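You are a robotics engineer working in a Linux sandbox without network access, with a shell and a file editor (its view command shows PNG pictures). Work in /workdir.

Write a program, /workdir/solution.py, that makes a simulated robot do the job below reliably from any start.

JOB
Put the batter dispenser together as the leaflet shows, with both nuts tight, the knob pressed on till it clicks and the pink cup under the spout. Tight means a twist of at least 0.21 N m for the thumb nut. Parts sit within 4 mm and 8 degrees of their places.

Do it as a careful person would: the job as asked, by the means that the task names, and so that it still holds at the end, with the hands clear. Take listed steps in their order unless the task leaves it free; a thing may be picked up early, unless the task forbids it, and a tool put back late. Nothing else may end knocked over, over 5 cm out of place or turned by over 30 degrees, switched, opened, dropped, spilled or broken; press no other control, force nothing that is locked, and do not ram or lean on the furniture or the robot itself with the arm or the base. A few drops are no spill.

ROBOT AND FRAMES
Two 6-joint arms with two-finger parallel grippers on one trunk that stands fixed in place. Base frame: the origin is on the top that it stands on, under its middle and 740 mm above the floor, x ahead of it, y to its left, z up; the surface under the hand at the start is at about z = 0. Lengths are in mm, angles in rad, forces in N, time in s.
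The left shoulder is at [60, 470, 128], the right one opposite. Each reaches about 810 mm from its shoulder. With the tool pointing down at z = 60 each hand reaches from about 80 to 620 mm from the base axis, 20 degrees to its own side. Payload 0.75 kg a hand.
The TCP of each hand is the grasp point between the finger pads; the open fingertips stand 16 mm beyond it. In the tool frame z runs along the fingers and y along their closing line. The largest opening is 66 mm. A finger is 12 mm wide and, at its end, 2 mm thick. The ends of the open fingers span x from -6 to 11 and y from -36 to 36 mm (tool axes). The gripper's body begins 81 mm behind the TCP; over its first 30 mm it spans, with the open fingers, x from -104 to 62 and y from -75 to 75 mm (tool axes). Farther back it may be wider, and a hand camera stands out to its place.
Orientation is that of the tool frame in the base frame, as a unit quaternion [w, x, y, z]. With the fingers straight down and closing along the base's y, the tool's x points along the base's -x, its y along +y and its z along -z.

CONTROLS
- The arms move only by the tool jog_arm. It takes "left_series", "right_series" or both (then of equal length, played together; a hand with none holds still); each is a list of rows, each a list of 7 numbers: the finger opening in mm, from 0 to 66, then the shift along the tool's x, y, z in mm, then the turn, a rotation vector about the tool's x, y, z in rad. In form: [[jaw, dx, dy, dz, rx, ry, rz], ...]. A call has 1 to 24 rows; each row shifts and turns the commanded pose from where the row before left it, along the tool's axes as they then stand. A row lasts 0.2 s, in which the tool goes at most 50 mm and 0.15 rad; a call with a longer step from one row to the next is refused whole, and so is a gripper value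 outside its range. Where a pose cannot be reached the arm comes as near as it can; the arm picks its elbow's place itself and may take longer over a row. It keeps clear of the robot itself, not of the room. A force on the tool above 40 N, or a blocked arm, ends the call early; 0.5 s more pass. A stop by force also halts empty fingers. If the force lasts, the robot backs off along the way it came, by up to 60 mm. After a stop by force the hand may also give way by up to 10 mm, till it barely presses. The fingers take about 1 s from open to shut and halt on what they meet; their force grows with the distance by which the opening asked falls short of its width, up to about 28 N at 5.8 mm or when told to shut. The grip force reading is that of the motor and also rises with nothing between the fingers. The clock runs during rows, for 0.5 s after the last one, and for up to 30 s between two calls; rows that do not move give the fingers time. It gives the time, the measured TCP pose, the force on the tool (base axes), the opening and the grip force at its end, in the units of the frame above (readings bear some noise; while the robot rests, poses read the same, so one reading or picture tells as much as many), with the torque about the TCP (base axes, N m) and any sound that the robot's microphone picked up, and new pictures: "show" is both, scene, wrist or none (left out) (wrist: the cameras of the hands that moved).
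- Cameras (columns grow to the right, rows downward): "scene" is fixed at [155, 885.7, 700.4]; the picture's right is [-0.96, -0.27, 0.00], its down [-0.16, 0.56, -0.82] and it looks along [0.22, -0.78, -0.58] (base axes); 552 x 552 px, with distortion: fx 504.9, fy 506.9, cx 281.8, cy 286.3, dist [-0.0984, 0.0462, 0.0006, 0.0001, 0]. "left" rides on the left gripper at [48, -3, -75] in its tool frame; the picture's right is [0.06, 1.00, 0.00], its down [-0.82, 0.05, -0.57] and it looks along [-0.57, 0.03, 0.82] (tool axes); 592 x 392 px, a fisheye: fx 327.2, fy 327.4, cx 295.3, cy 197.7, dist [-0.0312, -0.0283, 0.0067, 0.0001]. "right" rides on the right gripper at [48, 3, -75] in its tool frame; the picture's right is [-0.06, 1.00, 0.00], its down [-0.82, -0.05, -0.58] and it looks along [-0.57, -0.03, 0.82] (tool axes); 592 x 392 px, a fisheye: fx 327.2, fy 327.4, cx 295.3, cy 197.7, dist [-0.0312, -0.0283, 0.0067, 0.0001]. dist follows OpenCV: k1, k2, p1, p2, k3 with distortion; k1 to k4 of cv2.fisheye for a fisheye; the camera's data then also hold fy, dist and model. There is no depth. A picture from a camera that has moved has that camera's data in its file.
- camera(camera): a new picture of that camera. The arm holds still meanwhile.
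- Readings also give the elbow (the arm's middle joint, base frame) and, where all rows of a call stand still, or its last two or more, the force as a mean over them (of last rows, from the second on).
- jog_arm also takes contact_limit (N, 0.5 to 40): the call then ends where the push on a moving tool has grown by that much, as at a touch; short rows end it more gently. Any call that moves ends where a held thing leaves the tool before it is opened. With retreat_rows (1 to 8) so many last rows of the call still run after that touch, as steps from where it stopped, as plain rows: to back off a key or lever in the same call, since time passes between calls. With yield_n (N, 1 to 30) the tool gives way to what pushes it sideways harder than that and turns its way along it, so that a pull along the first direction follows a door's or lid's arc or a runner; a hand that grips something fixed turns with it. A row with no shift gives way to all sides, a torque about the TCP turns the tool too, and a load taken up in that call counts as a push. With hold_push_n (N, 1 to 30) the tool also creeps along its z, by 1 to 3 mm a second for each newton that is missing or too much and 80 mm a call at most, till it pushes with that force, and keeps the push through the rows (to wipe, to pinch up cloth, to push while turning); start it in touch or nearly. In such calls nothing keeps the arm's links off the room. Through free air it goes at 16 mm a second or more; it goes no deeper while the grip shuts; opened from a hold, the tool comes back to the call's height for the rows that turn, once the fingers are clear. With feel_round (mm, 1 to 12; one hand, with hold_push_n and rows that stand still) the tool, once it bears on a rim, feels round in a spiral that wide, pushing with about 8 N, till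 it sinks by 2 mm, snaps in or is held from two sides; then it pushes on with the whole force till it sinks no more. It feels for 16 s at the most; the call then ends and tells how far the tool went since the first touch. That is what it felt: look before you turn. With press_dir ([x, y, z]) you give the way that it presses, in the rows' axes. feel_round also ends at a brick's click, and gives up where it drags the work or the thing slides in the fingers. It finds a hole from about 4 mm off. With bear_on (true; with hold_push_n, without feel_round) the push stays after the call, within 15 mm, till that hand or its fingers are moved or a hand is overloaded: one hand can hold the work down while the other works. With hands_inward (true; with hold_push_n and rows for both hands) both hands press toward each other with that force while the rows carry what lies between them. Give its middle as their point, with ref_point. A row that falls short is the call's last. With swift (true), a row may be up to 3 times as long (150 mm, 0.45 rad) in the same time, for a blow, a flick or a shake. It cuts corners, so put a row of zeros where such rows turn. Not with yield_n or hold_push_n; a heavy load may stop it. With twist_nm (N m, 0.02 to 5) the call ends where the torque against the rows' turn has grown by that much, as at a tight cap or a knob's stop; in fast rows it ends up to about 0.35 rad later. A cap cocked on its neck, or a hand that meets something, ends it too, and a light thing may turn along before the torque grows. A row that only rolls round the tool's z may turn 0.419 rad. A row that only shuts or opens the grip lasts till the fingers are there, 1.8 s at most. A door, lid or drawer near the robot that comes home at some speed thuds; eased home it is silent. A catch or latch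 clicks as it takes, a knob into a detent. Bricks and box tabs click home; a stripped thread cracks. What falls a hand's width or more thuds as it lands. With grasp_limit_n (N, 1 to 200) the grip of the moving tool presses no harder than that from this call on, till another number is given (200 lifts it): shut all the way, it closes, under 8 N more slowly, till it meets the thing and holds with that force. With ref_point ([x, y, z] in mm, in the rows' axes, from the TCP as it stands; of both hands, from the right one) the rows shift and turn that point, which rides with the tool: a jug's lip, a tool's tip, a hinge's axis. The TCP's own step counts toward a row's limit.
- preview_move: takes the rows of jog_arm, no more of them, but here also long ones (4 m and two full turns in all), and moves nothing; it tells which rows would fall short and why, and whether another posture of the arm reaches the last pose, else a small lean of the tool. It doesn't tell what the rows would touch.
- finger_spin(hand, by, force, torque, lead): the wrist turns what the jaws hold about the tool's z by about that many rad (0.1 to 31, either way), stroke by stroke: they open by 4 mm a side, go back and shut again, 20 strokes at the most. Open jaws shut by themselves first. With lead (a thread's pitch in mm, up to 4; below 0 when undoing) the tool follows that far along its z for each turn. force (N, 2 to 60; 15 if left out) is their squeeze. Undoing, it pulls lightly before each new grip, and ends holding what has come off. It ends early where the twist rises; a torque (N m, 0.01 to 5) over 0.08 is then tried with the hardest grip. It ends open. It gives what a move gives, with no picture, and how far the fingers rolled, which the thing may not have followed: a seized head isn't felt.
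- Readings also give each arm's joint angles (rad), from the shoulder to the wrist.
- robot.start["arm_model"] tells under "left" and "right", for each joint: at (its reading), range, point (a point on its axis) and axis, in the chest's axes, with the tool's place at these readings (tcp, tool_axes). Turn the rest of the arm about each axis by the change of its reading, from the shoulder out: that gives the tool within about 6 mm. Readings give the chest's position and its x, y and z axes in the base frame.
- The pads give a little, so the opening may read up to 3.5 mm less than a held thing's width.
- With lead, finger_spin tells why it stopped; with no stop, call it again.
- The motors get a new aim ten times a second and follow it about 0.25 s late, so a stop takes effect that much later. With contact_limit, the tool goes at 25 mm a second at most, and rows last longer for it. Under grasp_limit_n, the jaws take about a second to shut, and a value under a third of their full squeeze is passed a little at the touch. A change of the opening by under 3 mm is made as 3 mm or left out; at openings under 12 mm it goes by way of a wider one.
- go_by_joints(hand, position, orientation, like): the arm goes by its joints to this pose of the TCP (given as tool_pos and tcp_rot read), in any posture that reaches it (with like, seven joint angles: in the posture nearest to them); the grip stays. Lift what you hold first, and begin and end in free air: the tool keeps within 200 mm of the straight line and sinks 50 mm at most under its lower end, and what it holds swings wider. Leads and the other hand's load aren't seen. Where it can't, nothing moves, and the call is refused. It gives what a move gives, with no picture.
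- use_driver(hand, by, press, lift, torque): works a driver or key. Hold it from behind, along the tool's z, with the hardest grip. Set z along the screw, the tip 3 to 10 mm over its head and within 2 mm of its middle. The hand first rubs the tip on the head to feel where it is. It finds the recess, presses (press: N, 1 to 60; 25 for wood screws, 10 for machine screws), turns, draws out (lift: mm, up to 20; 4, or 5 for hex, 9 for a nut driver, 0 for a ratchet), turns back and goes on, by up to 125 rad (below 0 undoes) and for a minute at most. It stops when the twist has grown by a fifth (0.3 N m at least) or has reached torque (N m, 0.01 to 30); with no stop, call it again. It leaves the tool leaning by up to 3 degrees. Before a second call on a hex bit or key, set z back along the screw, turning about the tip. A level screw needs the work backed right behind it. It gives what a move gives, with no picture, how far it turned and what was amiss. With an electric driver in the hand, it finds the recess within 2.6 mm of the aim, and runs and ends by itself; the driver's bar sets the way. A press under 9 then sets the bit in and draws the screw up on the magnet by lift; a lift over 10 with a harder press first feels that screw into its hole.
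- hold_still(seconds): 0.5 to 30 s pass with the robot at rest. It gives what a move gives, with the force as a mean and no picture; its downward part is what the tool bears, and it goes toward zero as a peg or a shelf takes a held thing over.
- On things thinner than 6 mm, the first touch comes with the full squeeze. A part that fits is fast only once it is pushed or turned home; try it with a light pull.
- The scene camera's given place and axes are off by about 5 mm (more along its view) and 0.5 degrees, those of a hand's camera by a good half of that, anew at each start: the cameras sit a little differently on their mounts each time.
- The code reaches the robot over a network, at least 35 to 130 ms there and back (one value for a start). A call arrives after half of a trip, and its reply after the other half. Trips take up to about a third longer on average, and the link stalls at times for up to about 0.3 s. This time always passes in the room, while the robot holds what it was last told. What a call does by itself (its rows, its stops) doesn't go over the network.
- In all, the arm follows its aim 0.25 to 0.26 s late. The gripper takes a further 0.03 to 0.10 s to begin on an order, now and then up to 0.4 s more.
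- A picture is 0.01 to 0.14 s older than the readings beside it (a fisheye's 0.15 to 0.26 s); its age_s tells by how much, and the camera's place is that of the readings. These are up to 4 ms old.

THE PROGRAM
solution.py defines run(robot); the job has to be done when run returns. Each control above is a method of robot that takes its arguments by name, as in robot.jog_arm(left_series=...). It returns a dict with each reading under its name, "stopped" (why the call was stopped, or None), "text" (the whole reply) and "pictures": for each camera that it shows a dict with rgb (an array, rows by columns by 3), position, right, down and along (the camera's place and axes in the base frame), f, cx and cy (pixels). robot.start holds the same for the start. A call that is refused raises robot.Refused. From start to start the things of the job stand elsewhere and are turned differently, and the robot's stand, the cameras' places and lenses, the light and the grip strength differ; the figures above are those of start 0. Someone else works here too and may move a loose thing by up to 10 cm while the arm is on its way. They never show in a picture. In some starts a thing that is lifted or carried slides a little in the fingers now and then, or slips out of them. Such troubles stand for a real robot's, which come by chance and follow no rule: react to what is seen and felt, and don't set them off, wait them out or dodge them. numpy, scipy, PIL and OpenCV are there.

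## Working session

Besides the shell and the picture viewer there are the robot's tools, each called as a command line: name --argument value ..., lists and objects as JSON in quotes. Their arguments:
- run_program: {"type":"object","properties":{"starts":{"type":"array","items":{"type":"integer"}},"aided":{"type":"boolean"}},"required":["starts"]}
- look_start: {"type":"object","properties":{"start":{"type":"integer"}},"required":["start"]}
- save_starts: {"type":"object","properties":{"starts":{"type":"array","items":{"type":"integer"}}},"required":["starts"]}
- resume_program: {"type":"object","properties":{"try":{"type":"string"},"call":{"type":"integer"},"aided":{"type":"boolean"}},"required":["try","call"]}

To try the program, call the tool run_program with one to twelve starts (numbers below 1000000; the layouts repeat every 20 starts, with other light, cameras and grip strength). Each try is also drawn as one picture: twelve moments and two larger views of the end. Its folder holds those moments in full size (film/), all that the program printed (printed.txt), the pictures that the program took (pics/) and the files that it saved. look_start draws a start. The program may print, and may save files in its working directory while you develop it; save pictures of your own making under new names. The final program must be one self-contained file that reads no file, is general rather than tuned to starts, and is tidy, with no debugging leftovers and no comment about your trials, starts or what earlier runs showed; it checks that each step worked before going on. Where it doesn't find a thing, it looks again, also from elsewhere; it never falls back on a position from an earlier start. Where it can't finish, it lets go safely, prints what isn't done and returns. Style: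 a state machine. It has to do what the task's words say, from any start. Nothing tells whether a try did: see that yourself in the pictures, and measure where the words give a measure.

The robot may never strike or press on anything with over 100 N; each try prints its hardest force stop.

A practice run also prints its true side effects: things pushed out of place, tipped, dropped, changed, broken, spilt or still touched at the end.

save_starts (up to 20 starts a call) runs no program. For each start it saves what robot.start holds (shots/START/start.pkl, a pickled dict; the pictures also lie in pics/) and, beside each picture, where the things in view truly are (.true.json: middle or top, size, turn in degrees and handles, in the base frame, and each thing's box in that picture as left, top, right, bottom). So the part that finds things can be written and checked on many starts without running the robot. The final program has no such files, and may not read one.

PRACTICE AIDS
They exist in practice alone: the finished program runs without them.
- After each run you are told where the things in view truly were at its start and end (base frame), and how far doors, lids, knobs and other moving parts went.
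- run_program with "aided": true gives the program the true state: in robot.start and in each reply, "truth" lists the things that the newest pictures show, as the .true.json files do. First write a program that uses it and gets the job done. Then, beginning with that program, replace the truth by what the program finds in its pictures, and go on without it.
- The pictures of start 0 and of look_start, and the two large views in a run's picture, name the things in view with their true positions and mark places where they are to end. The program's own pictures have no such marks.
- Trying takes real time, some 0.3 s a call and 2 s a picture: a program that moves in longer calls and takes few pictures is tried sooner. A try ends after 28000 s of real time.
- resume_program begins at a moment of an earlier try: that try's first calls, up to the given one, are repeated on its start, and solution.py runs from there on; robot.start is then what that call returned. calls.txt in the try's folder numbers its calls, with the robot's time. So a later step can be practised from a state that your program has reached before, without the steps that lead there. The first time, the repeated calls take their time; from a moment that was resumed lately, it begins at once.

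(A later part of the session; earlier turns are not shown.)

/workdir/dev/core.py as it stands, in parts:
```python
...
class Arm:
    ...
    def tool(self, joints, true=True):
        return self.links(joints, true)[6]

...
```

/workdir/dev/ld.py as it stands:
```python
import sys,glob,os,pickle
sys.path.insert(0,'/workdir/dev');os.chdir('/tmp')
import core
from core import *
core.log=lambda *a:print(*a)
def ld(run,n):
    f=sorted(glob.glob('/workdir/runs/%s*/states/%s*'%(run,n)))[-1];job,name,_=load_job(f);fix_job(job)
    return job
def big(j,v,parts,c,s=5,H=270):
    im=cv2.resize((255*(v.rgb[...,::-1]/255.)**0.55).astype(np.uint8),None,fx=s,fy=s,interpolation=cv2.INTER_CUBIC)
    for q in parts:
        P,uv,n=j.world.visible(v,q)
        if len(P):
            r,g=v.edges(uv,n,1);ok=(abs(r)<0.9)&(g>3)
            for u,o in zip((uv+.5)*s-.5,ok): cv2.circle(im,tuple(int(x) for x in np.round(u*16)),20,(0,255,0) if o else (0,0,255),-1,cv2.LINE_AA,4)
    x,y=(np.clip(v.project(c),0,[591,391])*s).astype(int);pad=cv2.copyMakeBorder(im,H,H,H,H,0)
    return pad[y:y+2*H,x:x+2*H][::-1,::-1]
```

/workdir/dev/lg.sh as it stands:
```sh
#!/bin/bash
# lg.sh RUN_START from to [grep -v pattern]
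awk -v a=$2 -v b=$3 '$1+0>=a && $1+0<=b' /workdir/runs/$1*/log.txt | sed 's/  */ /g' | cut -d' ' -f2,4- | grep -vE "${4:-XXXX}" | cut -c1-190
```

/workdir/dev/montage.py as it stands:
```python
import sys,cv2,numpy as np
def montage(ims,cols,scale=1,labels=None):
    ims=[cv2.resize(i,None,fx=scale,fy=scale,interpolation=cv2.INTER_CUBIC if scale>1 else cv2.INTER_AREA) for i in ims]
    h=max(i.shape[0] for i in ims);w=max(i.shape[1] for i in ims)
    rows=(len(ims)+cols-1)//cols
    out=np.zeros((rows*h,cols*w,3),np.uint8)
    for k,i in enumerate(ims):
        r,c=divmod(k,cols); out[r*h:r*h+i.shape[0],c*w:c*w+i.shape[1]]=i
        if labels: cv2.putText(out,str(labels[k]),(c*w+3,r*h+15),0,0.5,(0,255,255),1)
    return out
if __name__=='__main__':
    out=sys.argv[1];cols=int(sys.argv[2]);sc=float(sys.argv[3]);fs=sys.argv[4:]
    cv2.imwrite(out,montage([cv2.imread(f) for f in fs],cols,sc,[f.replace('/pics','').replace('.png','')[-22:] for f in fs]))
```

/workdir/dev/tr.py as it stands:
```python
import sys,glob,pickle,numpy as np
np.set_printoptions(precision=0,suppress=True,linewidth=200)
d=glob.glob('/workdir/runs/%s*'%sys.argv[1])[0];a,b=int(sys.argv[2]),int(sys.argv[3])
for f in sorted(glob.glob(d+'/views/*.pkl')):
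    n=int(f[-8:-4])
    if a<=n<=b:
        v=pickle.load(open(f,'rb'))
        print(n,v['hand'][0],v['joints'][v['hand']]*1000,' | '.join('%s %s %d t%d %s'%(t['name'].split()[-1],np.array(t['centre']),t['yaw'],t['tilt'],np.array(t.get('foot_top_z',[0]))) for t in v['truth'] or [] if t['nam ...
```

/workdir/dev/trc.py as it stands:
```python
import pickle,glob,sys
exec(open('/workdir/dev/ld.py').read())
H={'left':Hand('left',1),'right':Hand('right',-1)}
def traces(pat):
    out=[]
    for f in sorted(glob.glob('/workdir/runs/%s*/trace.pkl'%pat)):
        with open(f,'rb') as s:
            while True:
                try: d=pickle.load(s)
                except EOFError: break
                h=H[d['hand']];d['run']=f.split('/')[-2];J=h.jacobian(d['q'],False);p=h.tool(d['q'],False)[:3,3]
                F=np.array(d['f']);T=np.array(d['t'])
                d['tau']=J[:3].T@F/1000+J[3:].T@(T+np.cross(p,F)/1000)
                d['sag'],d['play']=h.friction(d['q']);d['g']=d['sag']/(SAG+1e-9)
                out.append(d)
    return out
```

```bash
cd /workdir; cat > /tmp/a.py <<'E'
exec(open('/workdir/dev/trc.py').read())
np.set_printoptions(precision=1,suppress=True,linewidth=220)
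for run,ns in (('031_start41',(243,247)),('031_start48',(254,258)),('031_start49',(199,203)),('031_start53',(260,264))):
    T=traces(run)
    for d in T:
        if ns[0]<=d['n']<=ns[1]:
            h=H[d['hand']]
            print(run[-2:],d['n'],d['hand'][0],'q0',np.round(d['q0'],2).tolist(),'q',np.round(d['q'],2).tolist(),'p0',h.tool(d['q0'])[:3,3],'p',h.tool(d['q'])[:3,3],'f',d['f'])
E
python3 /tmp/a.py; sed -n 238,247p runs/031_start41/calls.txt | cut -c1-300; grep -A1 "stopped in row 17" runs/031_start41/log.txt | cut -c1-700
```

```text
41 244 l q0 [0.12, 0.3, 0.96, -0.02, 1.87, -1.35] q [0.36, -0.45, 1.69, 0.02, 1.7, -0.01] p0 [491.8 422.4 287.9] p [289.  379.2 327.5] f [3.9, -1.4, 3.9]
41 245 r q0 [0.33, -0.45, 1.69, 0.02, 1.71, -0.05] q [0.33, -0.57, 1.89, -0.03, 1.82, -1.14] p0 [ 291.2 -386.7  327. ] p [ 233.  -416.7  287.9] f [2.7, 1.4, 2.0]
41 247 r q0 [0.33, -0.57, 1.89, -0.03, 1.81, -1.14] q [1.21, -0.12, 1.51, -0.04, 1.76, 0.79] p0 [ 233.5 -416.7  287.6] p [ 179.2 -175.1  287.7] f [-2.3, -4.7, -2.2]
48 254 l q0 [1.19, -0.11, 1.5, -0.01, 1.83, 0.82] q [0.86, 0.38, 0.82, 0.01, 1.98, -0.2] p0 [177.9 186.8 288.9] p [345.2 137.5 292.3] f [-4.6, 5.2, -5.4]
48 256 l q0 [0.86, 0.38, 0.82, 0.02, 1.99, -0.2] q [0.62, -0.14, 1.52, 0.01, 1.8, 0.96] p0 [344.8 137.3 291.8] p [307.  292.9 289.1] f [3.2, -2.9, 3.4]
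48 258 l q0 [0.62, -0.14, 1.52, 0.01, 1.8, 0.96] q [0.42, 0.22, 1.08, 0.01, 1.91, -0.29] p0 [307.1 293.1 289. ] p [423.8 304.  289.1] f [-5.9, 2.9, -4.1]
49 200 l q0 [1.22, 0.61, 1.22, -0.04, 1.1, 0.31] q [1.22, 0.62, 1.21, -0.04, 1.1, 0.31] p0 [255.6 -47.5  67.8] p [255.1 -47.6  66.3] f [-2.6, 6.0, -0.7]
49 201 l q0 [1.22, 0.62, 1.21, -0.04, 1.1, 0.31] q [1.23, 0.54, 1.2, -0.03, 1.2, 0.31] p0 [255.1 -47.6  66.3] p [248.5 -39.  107.6] f [0.6, 0.1, -2.6]
53 260 l q0 [1.12, 0.03, 2.09, -0.01, 0.77, 0.13] q [1.11, 0.03, 2.1, 0.0, 0.75, 0.11] p0 [225.3 136.2  75. ] p [224.5 134.9  73.5] f [1.7, -4.2, -0.8]
53 261 l q0 [1.11, 0.03, 2.1, 0.0, 0.75, 0.11] q [1.11, 0.02, 2.11, 0.0, 0.74, 0.12] p0 [224.5 134.9  73.5] p [224.5 135.9  75.2] f [2.4, -4.8, 0.1]
53 262 l q0 [1.11, 0.02, 2.11, 0.0, 0.74, 0.12] q [1.11, 0.04, 2.12, -0.0, 0.7, 0.13] p0 [224.5 135.9  75.2] p [228.  133.2  65.1] f [-0.9, 0.7, 1.8]
53 264 l q0 [1.11, 0.04, 2.12, -0.0, 0.7, 0.13] q [1.11, 0.07, 2.11, -0.01, 0.7, 0.14] p0 [227.8 133.1  65.1] p [228.9 133.3  58. ] f [-1.8, 3.9, -0.8]
238 472.5 s jog_arm
239 472.7 s camera
240 475.7 s jog_arm
241 475.9 s camera
242 478.3 s jog_arm
243 478.4 s camera
244 481.5 s jog_arm
245 484.6 s jog_arm
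246 484.7 s camera
247 487.8 s jog_arm
  88  244   <jog_arm> stopped in row 17 (right hand): the arm was blocked; the commanded pose is now the measured one stops so far: 1 | stopped in row 17 (right hand): the arm was blocked; the commanded pose is now the measured one
  89  247   <jog_arm> None stops so far: 1
  89  247 TROUBLE a move was stopped: stopped in row 17 (right hand): the arm was blocked; the commanded pose is now the measured one
  89  247 STATE recover the cup in the ring
```

```bash
cd /workdir; cat > /tmp/a.py <<'E'
exec(open('/workdir/dev/trc.py').read())
np.set_printoptions(precision=1,suppress=True,linewidth=220)
for run,ns in (('031_start41',(86,89)),('031_start41',(157,159)),('031_start48',(100,102)),('031_start49',(61,64)),('031_start53',(104,107))):
    T=traces(run)
    for d in T:
        if ns[0]<=d['n']<=ns[1]:
            h=H[d['hand']]
            print(run[-2:],d['n'],d['hand'][0],'q',np.round(d['q'],2).tolist(),'p0',h.tool(d['q0'])[:3,3],'p',h.tool(d['q'])[:3,3],'f',d['f'],'t',d['t'], 'cmd-q',np.round(1e3*(d['c0']-d['q0'])).tolist())
E
python3 /tmp/a.py
```

```text
41 86 r q [0.55, 0.89, 0.53, 0.14, 1.17, -0.26] p0 [ 620.7 -102.2  153.1] p [ 620.9 -100.   148.6] f [-9.3, -5.6, -2.6] t [0.03, 0.04, 0.0] cmd-q [3.0, -9.0, 24.0, -2.0, -16.0, -1.0]
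41 87 l q [0.97, 0.71, 0.9, 0.14, 0.78, -0.15] p0 [ 427.  -100.2  163.3] p [427.3 -99.6 163.1] f [-4.7, 6.5, 0.5] t [-0.1, -0.19, 0.17] cmd-q [-1.0, 9.0, -5.0, 5.0, 5.0, -0.0]
41 87 r q [0.55, 0.89, 0.52, 0.13, 1.18, -0.26] p0 [ 620.9 -100.   148.6] p [621.3 -99.9 149. ] f [-9.0, -6.0, 1.3] t [0.18, -0.06, 0.03] cmd-q [2.0, -8.0, 18.0, -0.0, -12.0, -1.0]
41 88 l q [0.98, 0.67, 0.95, 0.11, 0.79, -0.15] p0 [427.3 -99.6 163.1] p [418.8 -92.5 164.1] f [-9.6, 13.6, -2.7] t [-0.21, 0.08, 0.12] cmd-q [0.0, 9.0, -4.0, 4.0, 2.0, -0.0]
41 88 r q [0.57, 0.83, 0.62, 0.05, 1.15, -0.16] p0 [621.3 -99.9 149. ] p [ 612.1 -105.6  149.5] f [-14.8, -8.5, -5.3] t [0.17, -0.04, -0.05] cmd-q [1.0, -12.0, 29.0, 7.0, -17.0, -5.0]
41 89 l q [0.98, 0.68, 0.93, 0.11, 0.8, -0.15] p0 [418.8 -92.5 164.1] p [419.7 -93.6 163.9] f [-6.8, 7.8, -1.6] t [0.03, 0.24, -0.02] cmd-q [0.0, 0.0, 0.0, 0.0, 0.0, 0.0]
41 89 r q [0.57, 0.84, 0.6, 0.05, 1.17, -0.16] p0 [ 612.1 -105.6  149.5] p [ 613.1 -105.2  149.8] f [8.2, 5.8, -7.4] t [0.05, 0.26, -0.04] cmd-q [0.0, 0.0, 0.0, 0.0, 0.0, 0.0]
41 157 l q [1.02, 0.81, 0.62, -0.07, 1.12, 0.19] p0 [421.7 -90.7 172.5] p [420.2 -91.5 169.9] f [5.6, -9.7, 2.6] t [0.19, 0.19, -0.02] cmd-q [1.0, -37.0, 48.0, 7.0, -19.0, 4.0]
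41 157 r q [0.56, 0.8, 0.7, 0.1, 1.09, -0.18] p0 [ 612.3 -105.5  150.2] p [ 613.1 -105.8  149.3] f [-8.9, -5.2, 0.9] t [0.01, -0.22, -0.09] cmd-q [1.0, 0.0, 24.0, -1.0, -11.0, 15.0]
41 158 l q [1.03, 0.7, 0.81, -0.09, 1.05, 0.16] p0 [420.2 -91.5 169.9] p [404.5 -79.1 170.5] f [-5.9, 9.7, -1.2] t [-0.35, 0.19, 0.01] cmd-q [-2.0, -36.0, 39.0, 9.0, -12.0, 3.0]
41 158 r q [0.6, 0.72, 0.83, -0.02, 1.06, -0.02] p0 [ 613.1 -105.8  149.3] p [ 594.4 -112.5  149.7] f [-10.8, -6.5, -6.3] t [0.22, -0.1, -0.15] cmd-q [2.0, -6.0, 33.0, -2.0, -17.0, 17.0]
41 159 l q [1.03, 0.7, 0.8, -0.09, 1.06, 0.16] p0 [404.5 -79.1 170.5] p [404.5 -79.1 170.4] f [-8.0, 13.1, -0.1] t [-0.29, 0.16, 0.08] cmd-q [0.0, 0.0, 0.0, 0.0, 0.0, 0.0]
41 159 r q [0.59, 0.72, 0.83, -0.02, 1.06, -0.02] p0 [ 594.4 -112.5  149.7] p [ 594.5 -112.5  149.6] f [-6.9, -4.9, -3.4] t [0.23, 0.04, -0.02] cmd-q [0.0, 0.0, 0.0, 0.0, 0.0, 0.0]
48 100 l q [0.68, 0.9, 0.58, 0.06, 0.98, 0.0] p0 [595.4  24.1 142.3] p [597.2  26.1 142.2] f [-3.5, 3.0, 2.7] t [0.12, 0.05, 0.03] cmd-q [2.0, -5.0, 19.0, -9.0, -18.0, 7.0]
48 100 r q [0.95, 0.56, 1.02, -0.05, 1.19, 0.36] p0 [405.8  -1.9 159. ] p [406.2  -2.2 159.5] f [6.7, 8.2, -0.3] t [-0.16, 0.13, 0.05] cmd-q [2.0, -34.0, 9.0, 4.0, -5.0, 2.0]
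48 101 l q [0.71, 0.87, 0.62, -0.06, 1.0, 0.12] p0 [597.2  26.1 142.2] p [588.   29.9 142.8] f [-12.5, 10.2, -5.3] t [-0.01, -0.02, 0.14] cmd-q [5.0, -5.0, 17.0, -7.0, -16.0, 7.0]
48 101 r q [0.96, 0.54, 1.06, -0.08, 1.21, 0.34] p0 [406.2  -2.2 159.5] p [397.7  -9.1 159.6] f [-3.4, -8.6, -5.3] t [0.39, 0.24, 0.23] cmd-q [2.0, -30.0, 4.0, 5.0, 1.0, 2.0]
48 102 l q [0.71, 0.87, 0.62, -0.05, 1.0, 0.11] p0 [588.   29.9 142.8] p [588.7  29.6 142.6] f [7.4, -6.7, -5.5] t [0.03, 0.32, -0.06] cmd-q [0.0, 0.0, 0.0, 0.0, 0.0, 0.0]
48 102 r q [0.96, 0.55, 1.04, -0.08, 1.22, 0.35] p0 [397.7  -9.1 159.6] p [398.6  -8.2 159.8] f [-7.7, -11.8, -6.0] t [0.3, 0.11, -0.01] cmd-q [0.0, 0.0, 0.0, 0.0, 0.0, 0.0]
49 61 r q [0.73, 0.44, 1.23, 0.41, 1.53, -1.76] p0 [356.3 -96.3 162.2] p [355.  -95.8 162.4] f [6.0, 4.9, -0.5] t [-0.06, -0.01, 0.03] cmd-q [6.0, -38.0, 13.0, 8.0, -4.0, 1.0]
49 62 l q [1.43, 0.56, 1.07, -0.13, 1.07, 0.3] p0 [ 171.1 -113.5  151. ] p [ 168.8 -113.9  151.1] f [-2.0, 5.1, -0.4] t [-0.2, 0.04, -0.09] cmd-q [-1.0, 4.0, -2.0, 10.0, 5.0, -8.0]
49 62 r q [0.73, 0.43, 1.24, 0.41, 1.52, -1.76] p0 [355.  -95.8 162.4] p [355.2 -95.4 161.9] f [8.4, 8.5, 0.4] t [0.18, -0.09, 0.01] cmd-q [4.0, -36.0, 13.0, 8.0, -5.0, -1.0]
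49 63 l q [1.33, 0.51, 1.13, 0.1, 1.16, -0.14] p0 [ 168.8 -113.9  151.1] p [174.6 -84.6 154.1] f [-2.3, 5.3, -5.6] t [0.0, -0.3, -0.09] cmd-q [-4.0, 4.0, -1.0, 9.0, 4.0, 1.0]
49 63 r q [0.69, 0.43, 1.25, 0.45, 1.54, -1.53] p0 [355.2 -95.4 161.9] p [ 361.8 -108.2  164.7] f [-7.5, -5.0, -6.8] t [0.31, -0.41, -0.17] cmd-q [4.0, -33.0, 5.0, 7.0, 7.0, -0.0]
49 64 l q [1.33, 0.51, 1.12, 0.1, 1.16, -0.13] p0 [174.6 -84.6 154.1] p [174.6 -85.3 153.9] f [-1.6, 6.5, -3.1] t [0.23, -0.32, 0.07] cmd-q [0.0, 0.0, 0.0, 0.0, 0.0, 0.0]
49 64 r q [0.69, 0.43, 1.24, 0.45, 1.55, -1.54] p0 [ 361.8 -108.2  164.7] p [ 361.7 -107.8  164.8] f [-5.7, -6.6, -2.6] t [0.15, -0.08, 0.01] cmd-q [0.0, 0.0, 0.0, 0.0, 0.0, 0.0]
53 104 r q [0.56, 0.72, 0.76, 0.14, 1.29, -0.25] p0 [ 562.3 -122.2  146.4] p [ 564.1 -120.9  155.3] f [9.7, 5.9, 2.6] t [-0.08, 0.13, 0.03] cmd-q [-1.0, -1.0, -8.0, -0.0, -2.0, 1.0]
53 105 l q [1.1, 0.72, 0.87, -0.05, 0.79, 0.23] p0 [ 373.7 -135.2  163. ] p [ 373.2 -135.6  163. ] f [-0.7, 0.8, 2.9] t [0.12, 0.05, 0.02] cmd-q [2.0, 1.0, -2.0, -1.0, -5.0, 5.0]
53 105 r q [0.56, 0.72, 0.76, 0.14, 1.29, -0.25] p0 [ 564.1 -120.9  155.3] p [ 564.4 -121.4  155.5] f [10.2, 5.4, -0.3] t [-0.05, 0.19, 0.07] cmd-q [2.0, -36.0, 3.0, 2.0, 1.0, 1.0]
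53 106 l q [1.09, 0.51, 1.22, 0.19, 0.66, -0.17] p0 [ 373.2 -135.6  163. ] p [332.3 -99.8 167.3] f [0.2, 0.5, -4.3] t [-0.23, -0.11, 0.07] cmd-q [1.0, 1.0, -3.0, -0.0, -4.0, 5.0]
53 106 r q [0.66, 0.57, 1.01, -0.05, 1.21, 0.13] p0 [ 564.4 -121.4  155.5] p [ 524.4 -120.9  158.5] f [-0.1, -1.1, -3.6] t [0.14, -0.09, -0.12] cmd-q [3.0, -35.0, 3.0, 2.0, 1.0, -1.0]
53 107 l q [1.09, 0.51, 1.22, 0.18, 0.65, -0.16] p0 [332.3 -99.8 167.3] p [ 332.2 -101.3  166.7] f [0.9, -4.0, 0.2] t [0.14, 0.15, -0.02] cmd-q [0.0, 0.0, 0.0, 0.0, 0.0, 0.0]
53 107 r q [0.66, 0.57, 1.01, -0.04, 1.21, 0.12] p0 [ 524.4 -120.9  158.5] p [ 524.6 -121.7  158.1] f [-5.0, -4.0, -4.8] t [0.24, -0.03, -0.05] cmd-q [0.0, 0.0, 0.0, 0.0, 0.0, 0.0]
```

View /workdir/runs/031_start48/film.png

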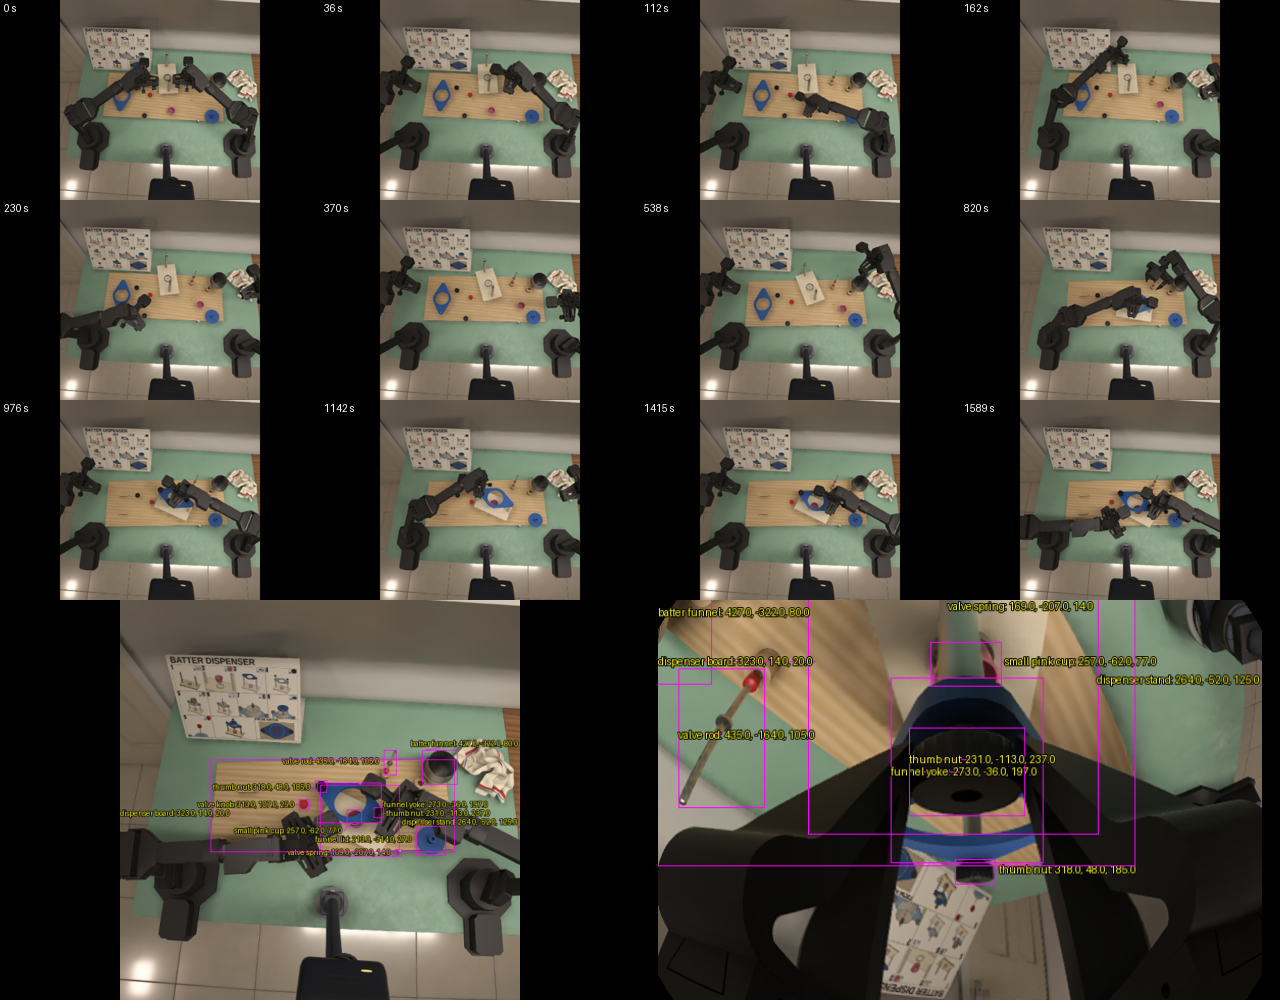

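```bash
cd /workdir; for s in 40 42 48; do echo == $s; n=$(grep -m1 "yoke has slipped" runs/031_start$s/log.txt | awk '{print $1}'); dev/lg.sh 031_start$s $((n-30)) $((n+14)) 'bonus' | head -48; done
```

```text
== 40
89 grip opening 13.3
91 follow yoke 5 0.93 405 [93.]
91 in hand [ 3. 52.6 15.4] [-178.5 0.1 23. ] deg
91 STATE approach the yoke on the posts
95 follow yoke 5 0.89 856 [89. 90. 85. 84.]
95 in hand [ 3.1 52.6 15.4] [-178.5 -0.1 23.2] deg
98 lined up miss 0.93 [-0.9 0.2 -0.4] [-0. -0. -0.2] deg
100 follow yoke 5 0.9 842 [90. 90. 92. 87.]
100 in hand [ 3.1 52.6 15.3] [-178.4 -0.1 23.3] deg
107 lined up miss 0.34 [-0.2 -0.2 -0.3] [-0.1 0.2 -0.1] deg
107 STATE insert the yoke on the posts
107 lower h 22.7 push -0.3 off [ 0. -0.] [ 3.7 -7.2 1.5]
108 lower h 19.8 push 1.9 off [-0.4 0.3] [-0.5 0.3 0.7]
109 lower h 19.2 push 4.6 off [-0.1 0. ] [-2.3 5.5 1.9]
110 lower h 18.3 push 7.3 off [-0. 0.1] [-2.6 7. 4.3]
111 lower h 15.9 push 7.4 off [ 0.2 -0. ] [-5.7 10.7 4.4]
112 lower h 10.9 push 8.9 off [ 0.2 -0.1] [-3.9 9.9 5.9]
113 lower h 7.0 push 9.0 off [ 0.6 -0. ] [-2.6 4.3 8. ]
114 lower h -1.6 push 2.5 off [2.3 0. ] [-4.4 9. 2. ]
116 follow yoke 5 0.16 814 [14. 19. 81. 66.]
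116 follow yoke 24 0.22 809 [22. 22. 81. 67.]
116 TROUBLE the yoke has slipped
116 STATE recover the yoke on the posts
120 STATE put_down the yoke on the posts
120 TROUBLE there is no place for the yoke
120 STATE recover the yoke on the posts
124 STATE put_down the yoke on the posts
124 TROUBLE there is no place for the yoke
124 STATE recover the yoke on the posts
128 STATE put_down the yoke on the posts
128 TROUBLE there is no place for the yoke
128 STATE recover the yoke on the posts
== 42
123 follow yoke 5 0.91 501 [91.]
128 grip opening 13.3
130 follow yoke 5 0.89 393 [89.]
130 in hand [ 0.6 52.5 13.4] [-179.7 -0.3 -0.8] deg
130 STATE approach the yoke on the posts
134 follow yoke 5 0.91 822 [86. 95. 96. 79.]
134 in hand [ 0.7 52.7 13.2] [-179.4 -0.1 -1.2] deg
136 lined up miss 0.93 [-0.5 -0.7 0.8] [0.1 0.2 0.1] deg
138 follow yoke 5 0.92 808 [87. 97. 96. 83.]
138 in hand [ 0.8 52.7 13.1] [-179.4 -0.1 -1.1] deg
143 lined up miss 0.24 [-0.2 0. -0.1] [-0.2 -0.3 -0.1] deg
143 STATE insert the yoke on the posts
143 lower h 22.9 push -0.4 off [-0. -0.] [ 2. -2.7 0.1]
144 lower h 19.7 push -0.0 off [-0.2 -0.6] [-1.4 3.1 -0.4]
145 lower h 17.9 push 1.1 off [ 0. -0.6] [-0.5 2.3 0.4]
146 lower h 10.6 push 1.0 off [ 0.4 -0.8] [-3.8 7. -0.5]
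147 lower h 7.8 push 2.1 off [ 0.4 -0.5] [-4.5 7.5 0.9]
148 lower h 6.5 push 3.7 off [ 0.3 -0.9] [-4.9 8.7 3. ]
149 lower h 5.6 push 6.6 off [ 0.5 -0.7] [-1.9 4.6 7.1]
150 lower h 2.6 push 6.6 off [ 0.2 -0.5] [-6.7 8.8 5.2]
151 lower h -4.9 push 1.7 off [ 0.1 -0.9] [-6.9 10.5 0.4]
153 follow yoke 5 0.22 860 [28. 18. 80. 73.]
153 follow yoke 24 0.27 864 [33. 21. 82. 76.]
153 TROUBLE the yoke has slipped
153 STATE recover the yoke on the posts
157 STATE approach the yoke on the posts
161 follow yoke 5 0.93 830 [89. 98. 95. 83.]
161 in hand [ 1.1 52.9 8.8] [177.7 -0.7 4.7] deg
165 lined up miss 0.84 [0.3 0.8 0.2] [-0.1 -0.2 0.2] deg
167 follow yoke 5 0.94 811 [91. 96. 98. 87.]
167 in hand [ 1.1 53. 8.9] [177.9 -0.5 4.7] deg
== 48
378 <jog_arm> None stops so far: 3, the hardest at 40 N
379 follow yoke 5 0.98 366 [98.]
379 in hand [ 2.5 53. 14.7] [ -0.1 -165.6 -1.2] deg
379 STATE approach the yoke on the posts
380 <jog_arm> None stops so far: 3, the hardest at 40 N
381 <jog_arm> None stops so far: 3, the hardest at 40 N
383 follow yoke 5 0.94 834 [95. 94. 69. 86.]
383 in hand [ 2.7 53.1 14.8] [ -0.1 -165.7 -1.3] deg
384 <jog_arm> None stops so far: 3, the hardest at 40 N
385 <jog_arm> None stops so far: 3, the hardest at 40 N
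385 lined up miss 0.56 [ 0.4 0.4 -0. ] [-0.1 -0. -0.5] deg
387 follow yoke 5 0.94 792 [94. 94. 64. 82.]
387 in hand [ 2.6 53.1 14.7] [ -0.2 -165.6 -1.3] deg
388 <jog_arm> None stops so far: 3, the hardest at 40 N
389 <jog_arm> None stops so far: 3, the hardest at 40 N
390 <jog_arm> None stops so far: 3, the hardest at 40 N
391 <jog_arm> None stops so far: 3, the hardest at 40 N
392 <jog_arm> None stops so far: 3, the hardest at 40 N
393 <jog_arm> None stops so far: 3, the hardest at 40 N
394 <jog_arm> None stops so far: 3, the hardest at 40 N
395 <jog_arm> None stops so far: 3, the hardest at 40 N
396 <jog_arm> None stops so far: 3, the hardest at 40 N
397 <jog_arm> None stops so far: 3, the hardest at 40 N
397 lined up miss 1.33 [ 0.1 -1.3 -0.4] [ 0.3 0.3 -0.5] deg
397 STATE insert the yoke on the posts
397 lower h 22.6 push 0.0 off [-0. 0.] [ 3.8 -8.2 1.9]
398 <jog_arm> None stops so far: 3, the hardest at 40 N
398 lower h 21.4 push 0.0 off [-0. -0.2] [-1. 1.9 0.5]
399 <jog_arm> None stops so far: 3, the hardest at 40 N
399 lower h 14.5 push 0.1 off [ 0.1 -0.2] [-1.4 5.6 -1.8]
400 <jog_arm> None stops so far: 3, the hardest at 40 N
400 lower h 9.5 push 0.1 off [-0.1 -0.5] [-2.1 7.6 -2.3]
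401 <jog_arm> None stops so far: 3, the hardest at 40 N
401 lower h 7.9 push 0.2 off [ 0.1 -0.5] [-2. 8.1 -2.1]
402 <jog_arm> None stops so far: 3, the hardest at 40 N
402 lower h 7.3 push 1.9 off [ 0.1 -0.7] [-1.6 8.9 0.5]
403 <jog_arm> None stops so far: 3, the hardest at 40 N
403 lower h 6.2 push 3.9 off [-0. -0.5] [-3.8 10.2 1.9]
404 <jog_arm> None stops so far: 3, the hardest at 40 N
404 lower h 6.1 push 6.7 off [-0. -0.5] [-2.5 5.9 5.8]
405 <jog_arm> None stops so far: 3, the hardest at 40 N
405 lower h 3.7 push 6.8 off [-0.3 -0.5] [-4.7 11.9 4. ]
406 <jog_arm> None stops so far: 3, the hardest at 40 N
406 lower h -1.1 push 4.9 off [-0.1 -0.4] [-4.9 15.9 3.6]
408 follow yoke 5 0.35 833 [42. 29. 76. 76.]
408 follow yoke 24 0.32 820 [38. 27. 77. 76.]
408 TROUBLE the yoke has slipped
408 STATE recover the yoke on the posts
```

```bash
cd /workdir; cat dev/dbg.py; python3 dev/dbg.py 031_start40 114 116 0.8; cp view/a.jpg view/b.jpg; python3 dev/dbg.py 031_start42 152 153 0.8; python3 dev/tr.py 031_start40 114 120 yoke; python3 dev/tr.py 031_start42 150 157 yoke; python3 dev/tr.py 031_start48 406 410 yoke
```

```text
import sys,glob,cv2
sys.path.insert(0,'/workdir/dev')
from montage import montage
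d=glob.glob('/workdir/runs/%s*'%sys.argv[1])[0];a,b=int(sys.argv[2]),int(sys.argv[3]);sc=float(sys.argv[4]) if len(sys.argv)>4 else 0.9
fs=[f for f in sorted(glob.glob(d+'/dbg/*.jpg')) if a<=int(f[-8:-4])<=b][:15]
cv2.imwrite('/workdir/view/a.jpg',montage([cv2.imread(f) for f in fs],min(len(fs),5),sc));print(len(fs))
4
4
115 l [1103.  441. 1097.   68. 1456. -405.] yoke [321.   3. 195.] -87 t20 [170. 221.]
116 r [  642.    41.  1441.   408.  1434. -1143.] yoke [321.   3. 195.] -87 t20 [170. 221.]
119 l [1102.  453. 1003.   67. 1536. -396.] yoke [322.   2. 218.] -86 t20 [191. 244.]
120 r [  623.    53.  1442.   409.  1428. -1158.] yoke [322.   2. 218.] -86 t20 [191. 244.]
152 l [ 1023.   422.  1136.   -16.  1641. -1140.] yoke [350.  48. 181.] -122 t8 [166. 196.]
153 r [  702.   673.   583.   552.  1775. -1259.] yoke [350.  48. 181.] -122 t8 [166. 196.]
156 l [ 1022.   443.  1035.   -15.  1740. -1144.] yoke [350.  47. 194.] -122 t1 [188. 200.]
157 r [1076. -154. 1714.    8. 1059.   18.] yoke [350.  47. 194.] -122 t1 [188. 200.]
407 l [1219.  520.  970.   98. 1531. -493.] yoke [269. -45. 180.] -97 t4 [168. 192.]
408 r [  648.   404.  1027.   585.  1813. -1694.] yoke [269. -45. 180.] -97 t4 [168. 192.]
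```

View /workdir/view/b.jpg

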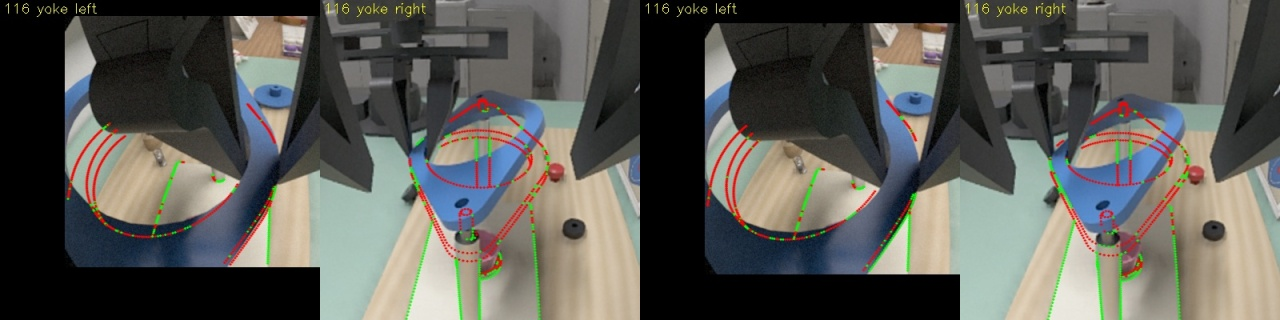

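```bash
cd /workdir; for s in 42 47; do echo == $s; n=$(grep -m1 -E "TROUBLE.*nut" runs/031_start$s/log.txt | awk '{print $1}'); dev/lg.sh 031_start$s $((n-32)) $((n+3)) 'bonus|None stops' | head -48; python3 dev/tr.py 031_start$s $((n-20)) $((n+1)) nut stand; done
```

```text
== 42
215 follow nut 5 0.67 156 [64. 83. 89. 83. 95. 92.]
215 follow nut 24 0.69 156 [67. 78. 89. 82. 95. 92.]
215 in hand [-0. -0.5 18.3] [ -88.6 -154.5 -1.4] deg
222 lined up miss 0.50 [-0. -0.5 0.5] [-0.1 -0. 0.2] deg
222 STATE insert the first nut tight
222 lower h 8.5 push 0.5 off [ 0. -0.] [ 4.6 -3.6 0.6]
223 lower h 5.4 push 0.2 off [-0.1 0.3] [-0.6 2.3 0.4]
224 lower h 0.9 push 0.3 off [0.4 0.5] [-3.5 5.2 0.9]
225 lower h 0.7 push 2.9 off [0.3 0.5] [ 0.5 -0.3 9.5]
226 lower h 0.7 push 6.0 off [0.3 0.4] [ 0.6 -1.7 12.9]
228 follow nut 5 0.62 154 [59. 81. 90. 82. 94. 93.]
228 follow nut 24 0.69 156 [66. 91. 90. 82. 94. 93.]
228 in hand [-0.3 -0.9 18.8] [ -89. -154.9 -6.2] deg
228 seating [0.3 6.9 2.7]
228 STATE start_nut the first nut tight
229 lower h 0.0 push 6.0 off [0. 0.] [ 0. -0.9 11.3]
230 lower h -0.0 push 9.6 off [-0. -0.] [ 0.5 -1.1 16.1]
230 STATE stroke the first nut tight
231 stroke 2.7 twist 0.03 height 6.5 [-1. 0.7 14.4]
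231 STATE regrip the first nut tight
236 follow stand 5 0.63 390 [88. 7. 97. 6. 60. 6.]
236 nut [0.2 0.3 6.4] [-0. 0. 0.] deg hand [ -5.6 -12.4 14. ] [ 1.9 -2.4 0. ] deg stand [348.6 48.8 12.1]
246 TROUBLE the fingers missed the nut
246 STATE recover the first nut tight
248 STATE survey the first nut tight
227 l [ 796.  446. 1017.  -19. 1675.  -38.] stand [350.  48. 103.] -122 t0 [ 12. 193.] | nut [400. 128. 196.] -58 t0 [187. 204.]
228 r [1372.  145. 1533. -559.  909.  898.] stand [350.  48. 103.] -122 t0 [ 12. 193.] | nut [400. 128. 196.] -58 t0 [187. 204.]
234 l [ 796.  463. 1020.  -20. 1672.    9.] stand [350.  48. 103.] -122 t0 [ 12. 193.] | nut [400. 128. 195.] 148 t0 [187. 204.]
236 l [ 776.  466. 1022.  -38. 1677. 2744.] stand [361.  42. 103.] -128 t0 [ 12. 193.] | nut [419. 117. 195.] 142 t0 [187. 204.]
== 47
362 follow nut 5 0.57 171 [57.]
362 follow nut 24 0.49 171 [49.]
367 grip opening 30.7
369 follow nut 5 0.49 133 [49.]
369 follow nut 24 0.64 132 [64.]
369 in hand [-1. 0.6 20.5] [ 24.6 -178.3 -0.1] deg
369 STATE approach the second nut tight
373 follow nut 5 0.56 181 [71. 17. 76. 86. 88. 93.]
373 follow nut 24 0.59 181 [74. 17. 76. 86. 89. 93.]
373 in hand [-1.2 0.3 20.9] [-24.5 177.9 0.9] deg
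374 lined up miss 1.02 [ 0.6 -0.8 0.4] [-1.2 0.5 0.3] deg
376 follow nut 5 0.66 177 [72. 48. 90. 75. 94. 84.]
376 follow nut 24 0.59 169 [64. 42. 90. 80. 95. 87.]
376 in hand [-1.6 0.2 21. ] [-24.4 177.4 1.1] deg
378 lined up miss 0.25 [ 0.2 -0. -0.2] [ 0.1 -0.2 -0.2] deg
378 STATE insert the second nut tight
378 lower h 7.8 push -0.1 off [0. 0.] [3.6 7. 2.2]
379 lower h 5.7 push 1.8 off [-0.2 -0.8] [ 0.2 -0.2 1.3]
380 lower h 3.3 push 2.9 off [-0. -0.6] [-1.7 -4.8 0.9]
381 lower h 2.7 push 5.4 off [-0.1 0.1] [ 0.3 -1.8 4.2]
382 lower h -2.4 push 3.2 off [0.4 1.3] [0.3 0.2 4.1]
383 lower h -2.4 push 6.1 off [0.4 1.3] [ 0.3 0.8 11.8]
385 follow nut 5 0.65 178 [72. 43. 88. 84. 97. 93.]
385 follow nut 24 0.69 168 [66. 80. 88. 84. 97. 92.]
385 in hand [ 1.2 0.2 17.9] [ 24.4 -176.6 -3.4] deg
385 seating [1.6 7.7 3.8]
385 STATE start_nut the second nut tight
386 lower h 0.0 push 6.4 off [0. 0.] [ 1.2 -1.6 11.5]
387 lower h -0.1 push 9.0 off [-0.1 -0.1] [-3. -5.5 8.4]
387 STATE stroke the second nut tight
388 stroke 2.8 twist 0.03 height 6.4 [-0.7 -3.3 6.1]
388 STATE regrip the second nut tight
393 follow stand 5 0.78 402 [90. 7. 97. 5. 56. 8.]
393 TROUBLE the nut is not seen on its stud
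393 STATE recover the second nut tight
395 STATE survey the second nut tight
373 l [1464. -225. 1967. -476.  694.  589.] stand [295.  12. 103.] 79 t0 [ 12. 193.] | nut [278. -82. 223.] 176 t1 [214. 231.] | nut [313. 106. 188.] -135 t0 [180. 197.]
375 r [1074.  315. 1175.  -31. 1666.  -47.] stand [295.  12. 103.] 79 t0 [ 12. 193.] | nut [278. -82. 212.] 176 t1 [203. 220.] | nut [313. 106. 188.] -135 t0 [180. 197.]
376 l [1464. -225. 1971. -475.  691.  587.] stand [295.  12. 103.] 79 t0 [ 12. 193.] | nut [278. -82. 212.] 176 t1 [203. 220.] | nut [313. 106. 188.] -135 t0 [180. 197.]
384 r [1064.  325. 1212.   -5. 1631.  -41.] stand [295.  12. 103.] 79 t0 [ 12. 193.] | nut [277. -81. 196.] 175 t0 [187. 204.] | nut [313. 106. 188.] -135 t0 [180. 197.]
385 l [1463. -223. 1974. -474.  688.  587.] stand [295.  12. 103.] 79 t0 [ 12. 193.] | nut [277. -81. 196.] 175 t0 [187. 204.] | nut [313. 106. 188.] -135 t0 [180. 197.]
391 r [1062.  347. 1208.   -6. 1635.  -39.] stand [295.  12. 103.] 79 t0 [ 12. 193.] | nut [277. -81. 195.] 19 t0 [187. 204.] | nut [313. 106. 188.] -135 t0 [180. 197.]
393 r [ 1055.   346.  1214.   -16.  1640. -2833.] stand [266.  10. 103.] 70 t7 [  0. 206.] | nut [223. -81. 190.] 9 t7 [180. 200.] | nut [289.  98. 193.] -144 t7 [182. 204.]
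```

```bash
cd /workdir; cat dev/ld.py; for s in 44 53 47; do echo == $s; grep -E "TROUBLE|plan " runs/031_start$s/log.txt | cut -c1-150 | head -30; done; ls runs/031_start44/states | grep choose;  ls runs/031_start53/states | grep choose; ls runs/031_start47/states | grep choose
```

```text
import sys,glob,os,pickle
sys.path.insert(0,'/workdir/dev');os.chdir('/tmp')
import core
from core import *
core.log=lambda *a:print(*a)
def ld(run,n):
    f=sorted(glob.glob('/workdir/runs/%s*/states/%s*'%(run,n)))[-1];job,name,_=load_job(f);fix_job(job)
    return job
def big(j,v,parts,c,s=5,H=270):
    im=cv2.resize((255*(v.rgb[...,::-1]/255.)**0.55).astype(np.uint8),None,fx=s,fy=s,interpolation=cv2.INTER_CUBIC)
    for q in parts:
        P,uv,n=j.world.visible(v,q)
        if len(P):
            r,g=v.edges(uv,n,1);ok=(abs(r)<0.9)&(g>3)
            for u,o in zip((uv+.5)*s-.5,ok): cv2.circle(im,tuple(int(x) for x in np.round(u*16)),20,(0,255,0) if o else (0,0,255),-1,cv2.LINE_AA,4)
    x,y=(np.clip(v.project(c),0,[591,391])*s).astype(int);pad=cv2.copyMakeBorder(im,H,H,H,H,0)
    return pad[y:y+2*H,x:x+2*H][::-1,::-1]
== 44
 102  260 plan left 0.39 pitch 0 None
 123  284 TROUBLE the cup has slipped
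 160  326 plan left 0.29 pitch 15 None
 213  370 plan left 0.24 pitch 0 None
 351  530 plan left 1.43 pitch 45 [483.   22.2  16.4]
 380  576 plan left 1.36 pitch 45 [482.9  22.2  16.4]
 407  617 plan left 1.36 pitch 45 [483.   22.2  16.4]
 435  656 plan left 1.36 pitch 45 [483.   22.2  16.4]
 463  691 plan left 1.36 pitch 45 [483.   22.2  16.4]
 491  719 TROUBLE there is no way to take the nut
 522  754 TROUBLE there is no way to take the nut
 549  781 TROUBLE there is no way to take the nut
 580  810 TROUBLE there is no way to take the nut
== 53
 107  264 TROUBLE a move was stopped: stopped in row 24 (left hand): the force on the tool passed its limit at 40 N (the readings are from after the s
 175  374 TROUBLE a move was stopped: stopped in row 18 (left hand): the force on the tool passed its limit at 40 N (the readings are from after the s
 255  460 plan left 0.37 pitch 15 None
 303  504 plan left 0.44 pitch 15 None
 346  556 plan left 0.40 pitch 0 [357.3 122.1  16.6]
 374  596 plan left 0.39 pitch 0 [357.3 122.1  16.6]
 404  639 plan left 0.39 pitch 0 [357.3 122.1  16.6]
 436  678 plan left 0.39 pitch 0 [357.4 122.1  16.6]
 468  715 plan left 0.39 pitch 0 [357.4 122.1  16.7]
 494  742 TROUBLE there is no way to take the nut
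 527  775 TROUBLE there is no way to take the nut
 555  803 TROUBLE there is no way to take the nut
 588  835 TROUBLE there is no way to take the nut
== 47
  75  218 plan right 0.57 pitch 15 None
 122  270 plan left 0.17 pitch 0 None
 172  320 plan left 0.20 pitch 0 None
 315  498 plan left 1.46 pitch 30 [421.3 -60.2  12. ]
 352  535 plan right 0.27 pitch 0 None
 393  590 TROUBLE the nut is not seen on its stud
 558  777 plan right 0.28 pitch 30 None
 598  816 plan right 0.48 pitch 45 None
 646  868 plan right 0.34 pitch 20 None
 692  912 plan right 0.49 pitch 25 None
 739  961 TROUBLE there is no way to take the knob
 771  996 TROUBLE there is no way to take the knob
 798 1025 TROUBLE there is no way to take the knob
 829 1064 TROUBLE there is no way to take the knob
0102_choose_grasp.pkl
0160_choose_grasp.pkl
0213_choose_grasp.pkl
0351_choose_grasp.pkl
0380_choose_grasp.pkl
0407_choose_grasp.pkl
0435_choose_grasp.pkl
0463_choose_grasp.pkl
0491_choose_grasp.pkl
0522_choose_grasp.pkl
0549_choose_grasp.pkl
0580_choose_grasp.pkl
0255_choose_grasp.pkl
0303_choose_grasp.pkl
0346_choose_grasp.pkl
0374_choose_grasp.pkl
0404_choose_grasp.pkl
0436_choose_grasp.pkl
0468_choose_grasp.pkl
0494_choose_grasp.pkl
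0527_choose_grasp.pkl
0555_choose_grasp.pkl
0588_choose_grasp.pkl
0075_choose_grasp.pkl
0122_choose_grasp.pkl
0172_choose_grasp.pkl
0315_choose_grasp.pkl
0352_choose_grasp.pkl
0558_choose_grasp.pkl
0598_choose_grasp.pkl
0646_choose_grasp.pkl
0692_choose_grasp.pkl
0739_choose_grasp.pkl
0771_choose_grasp.pkl
0798_choose_grasp.pkl
0829_choose_grasp.pkl
```

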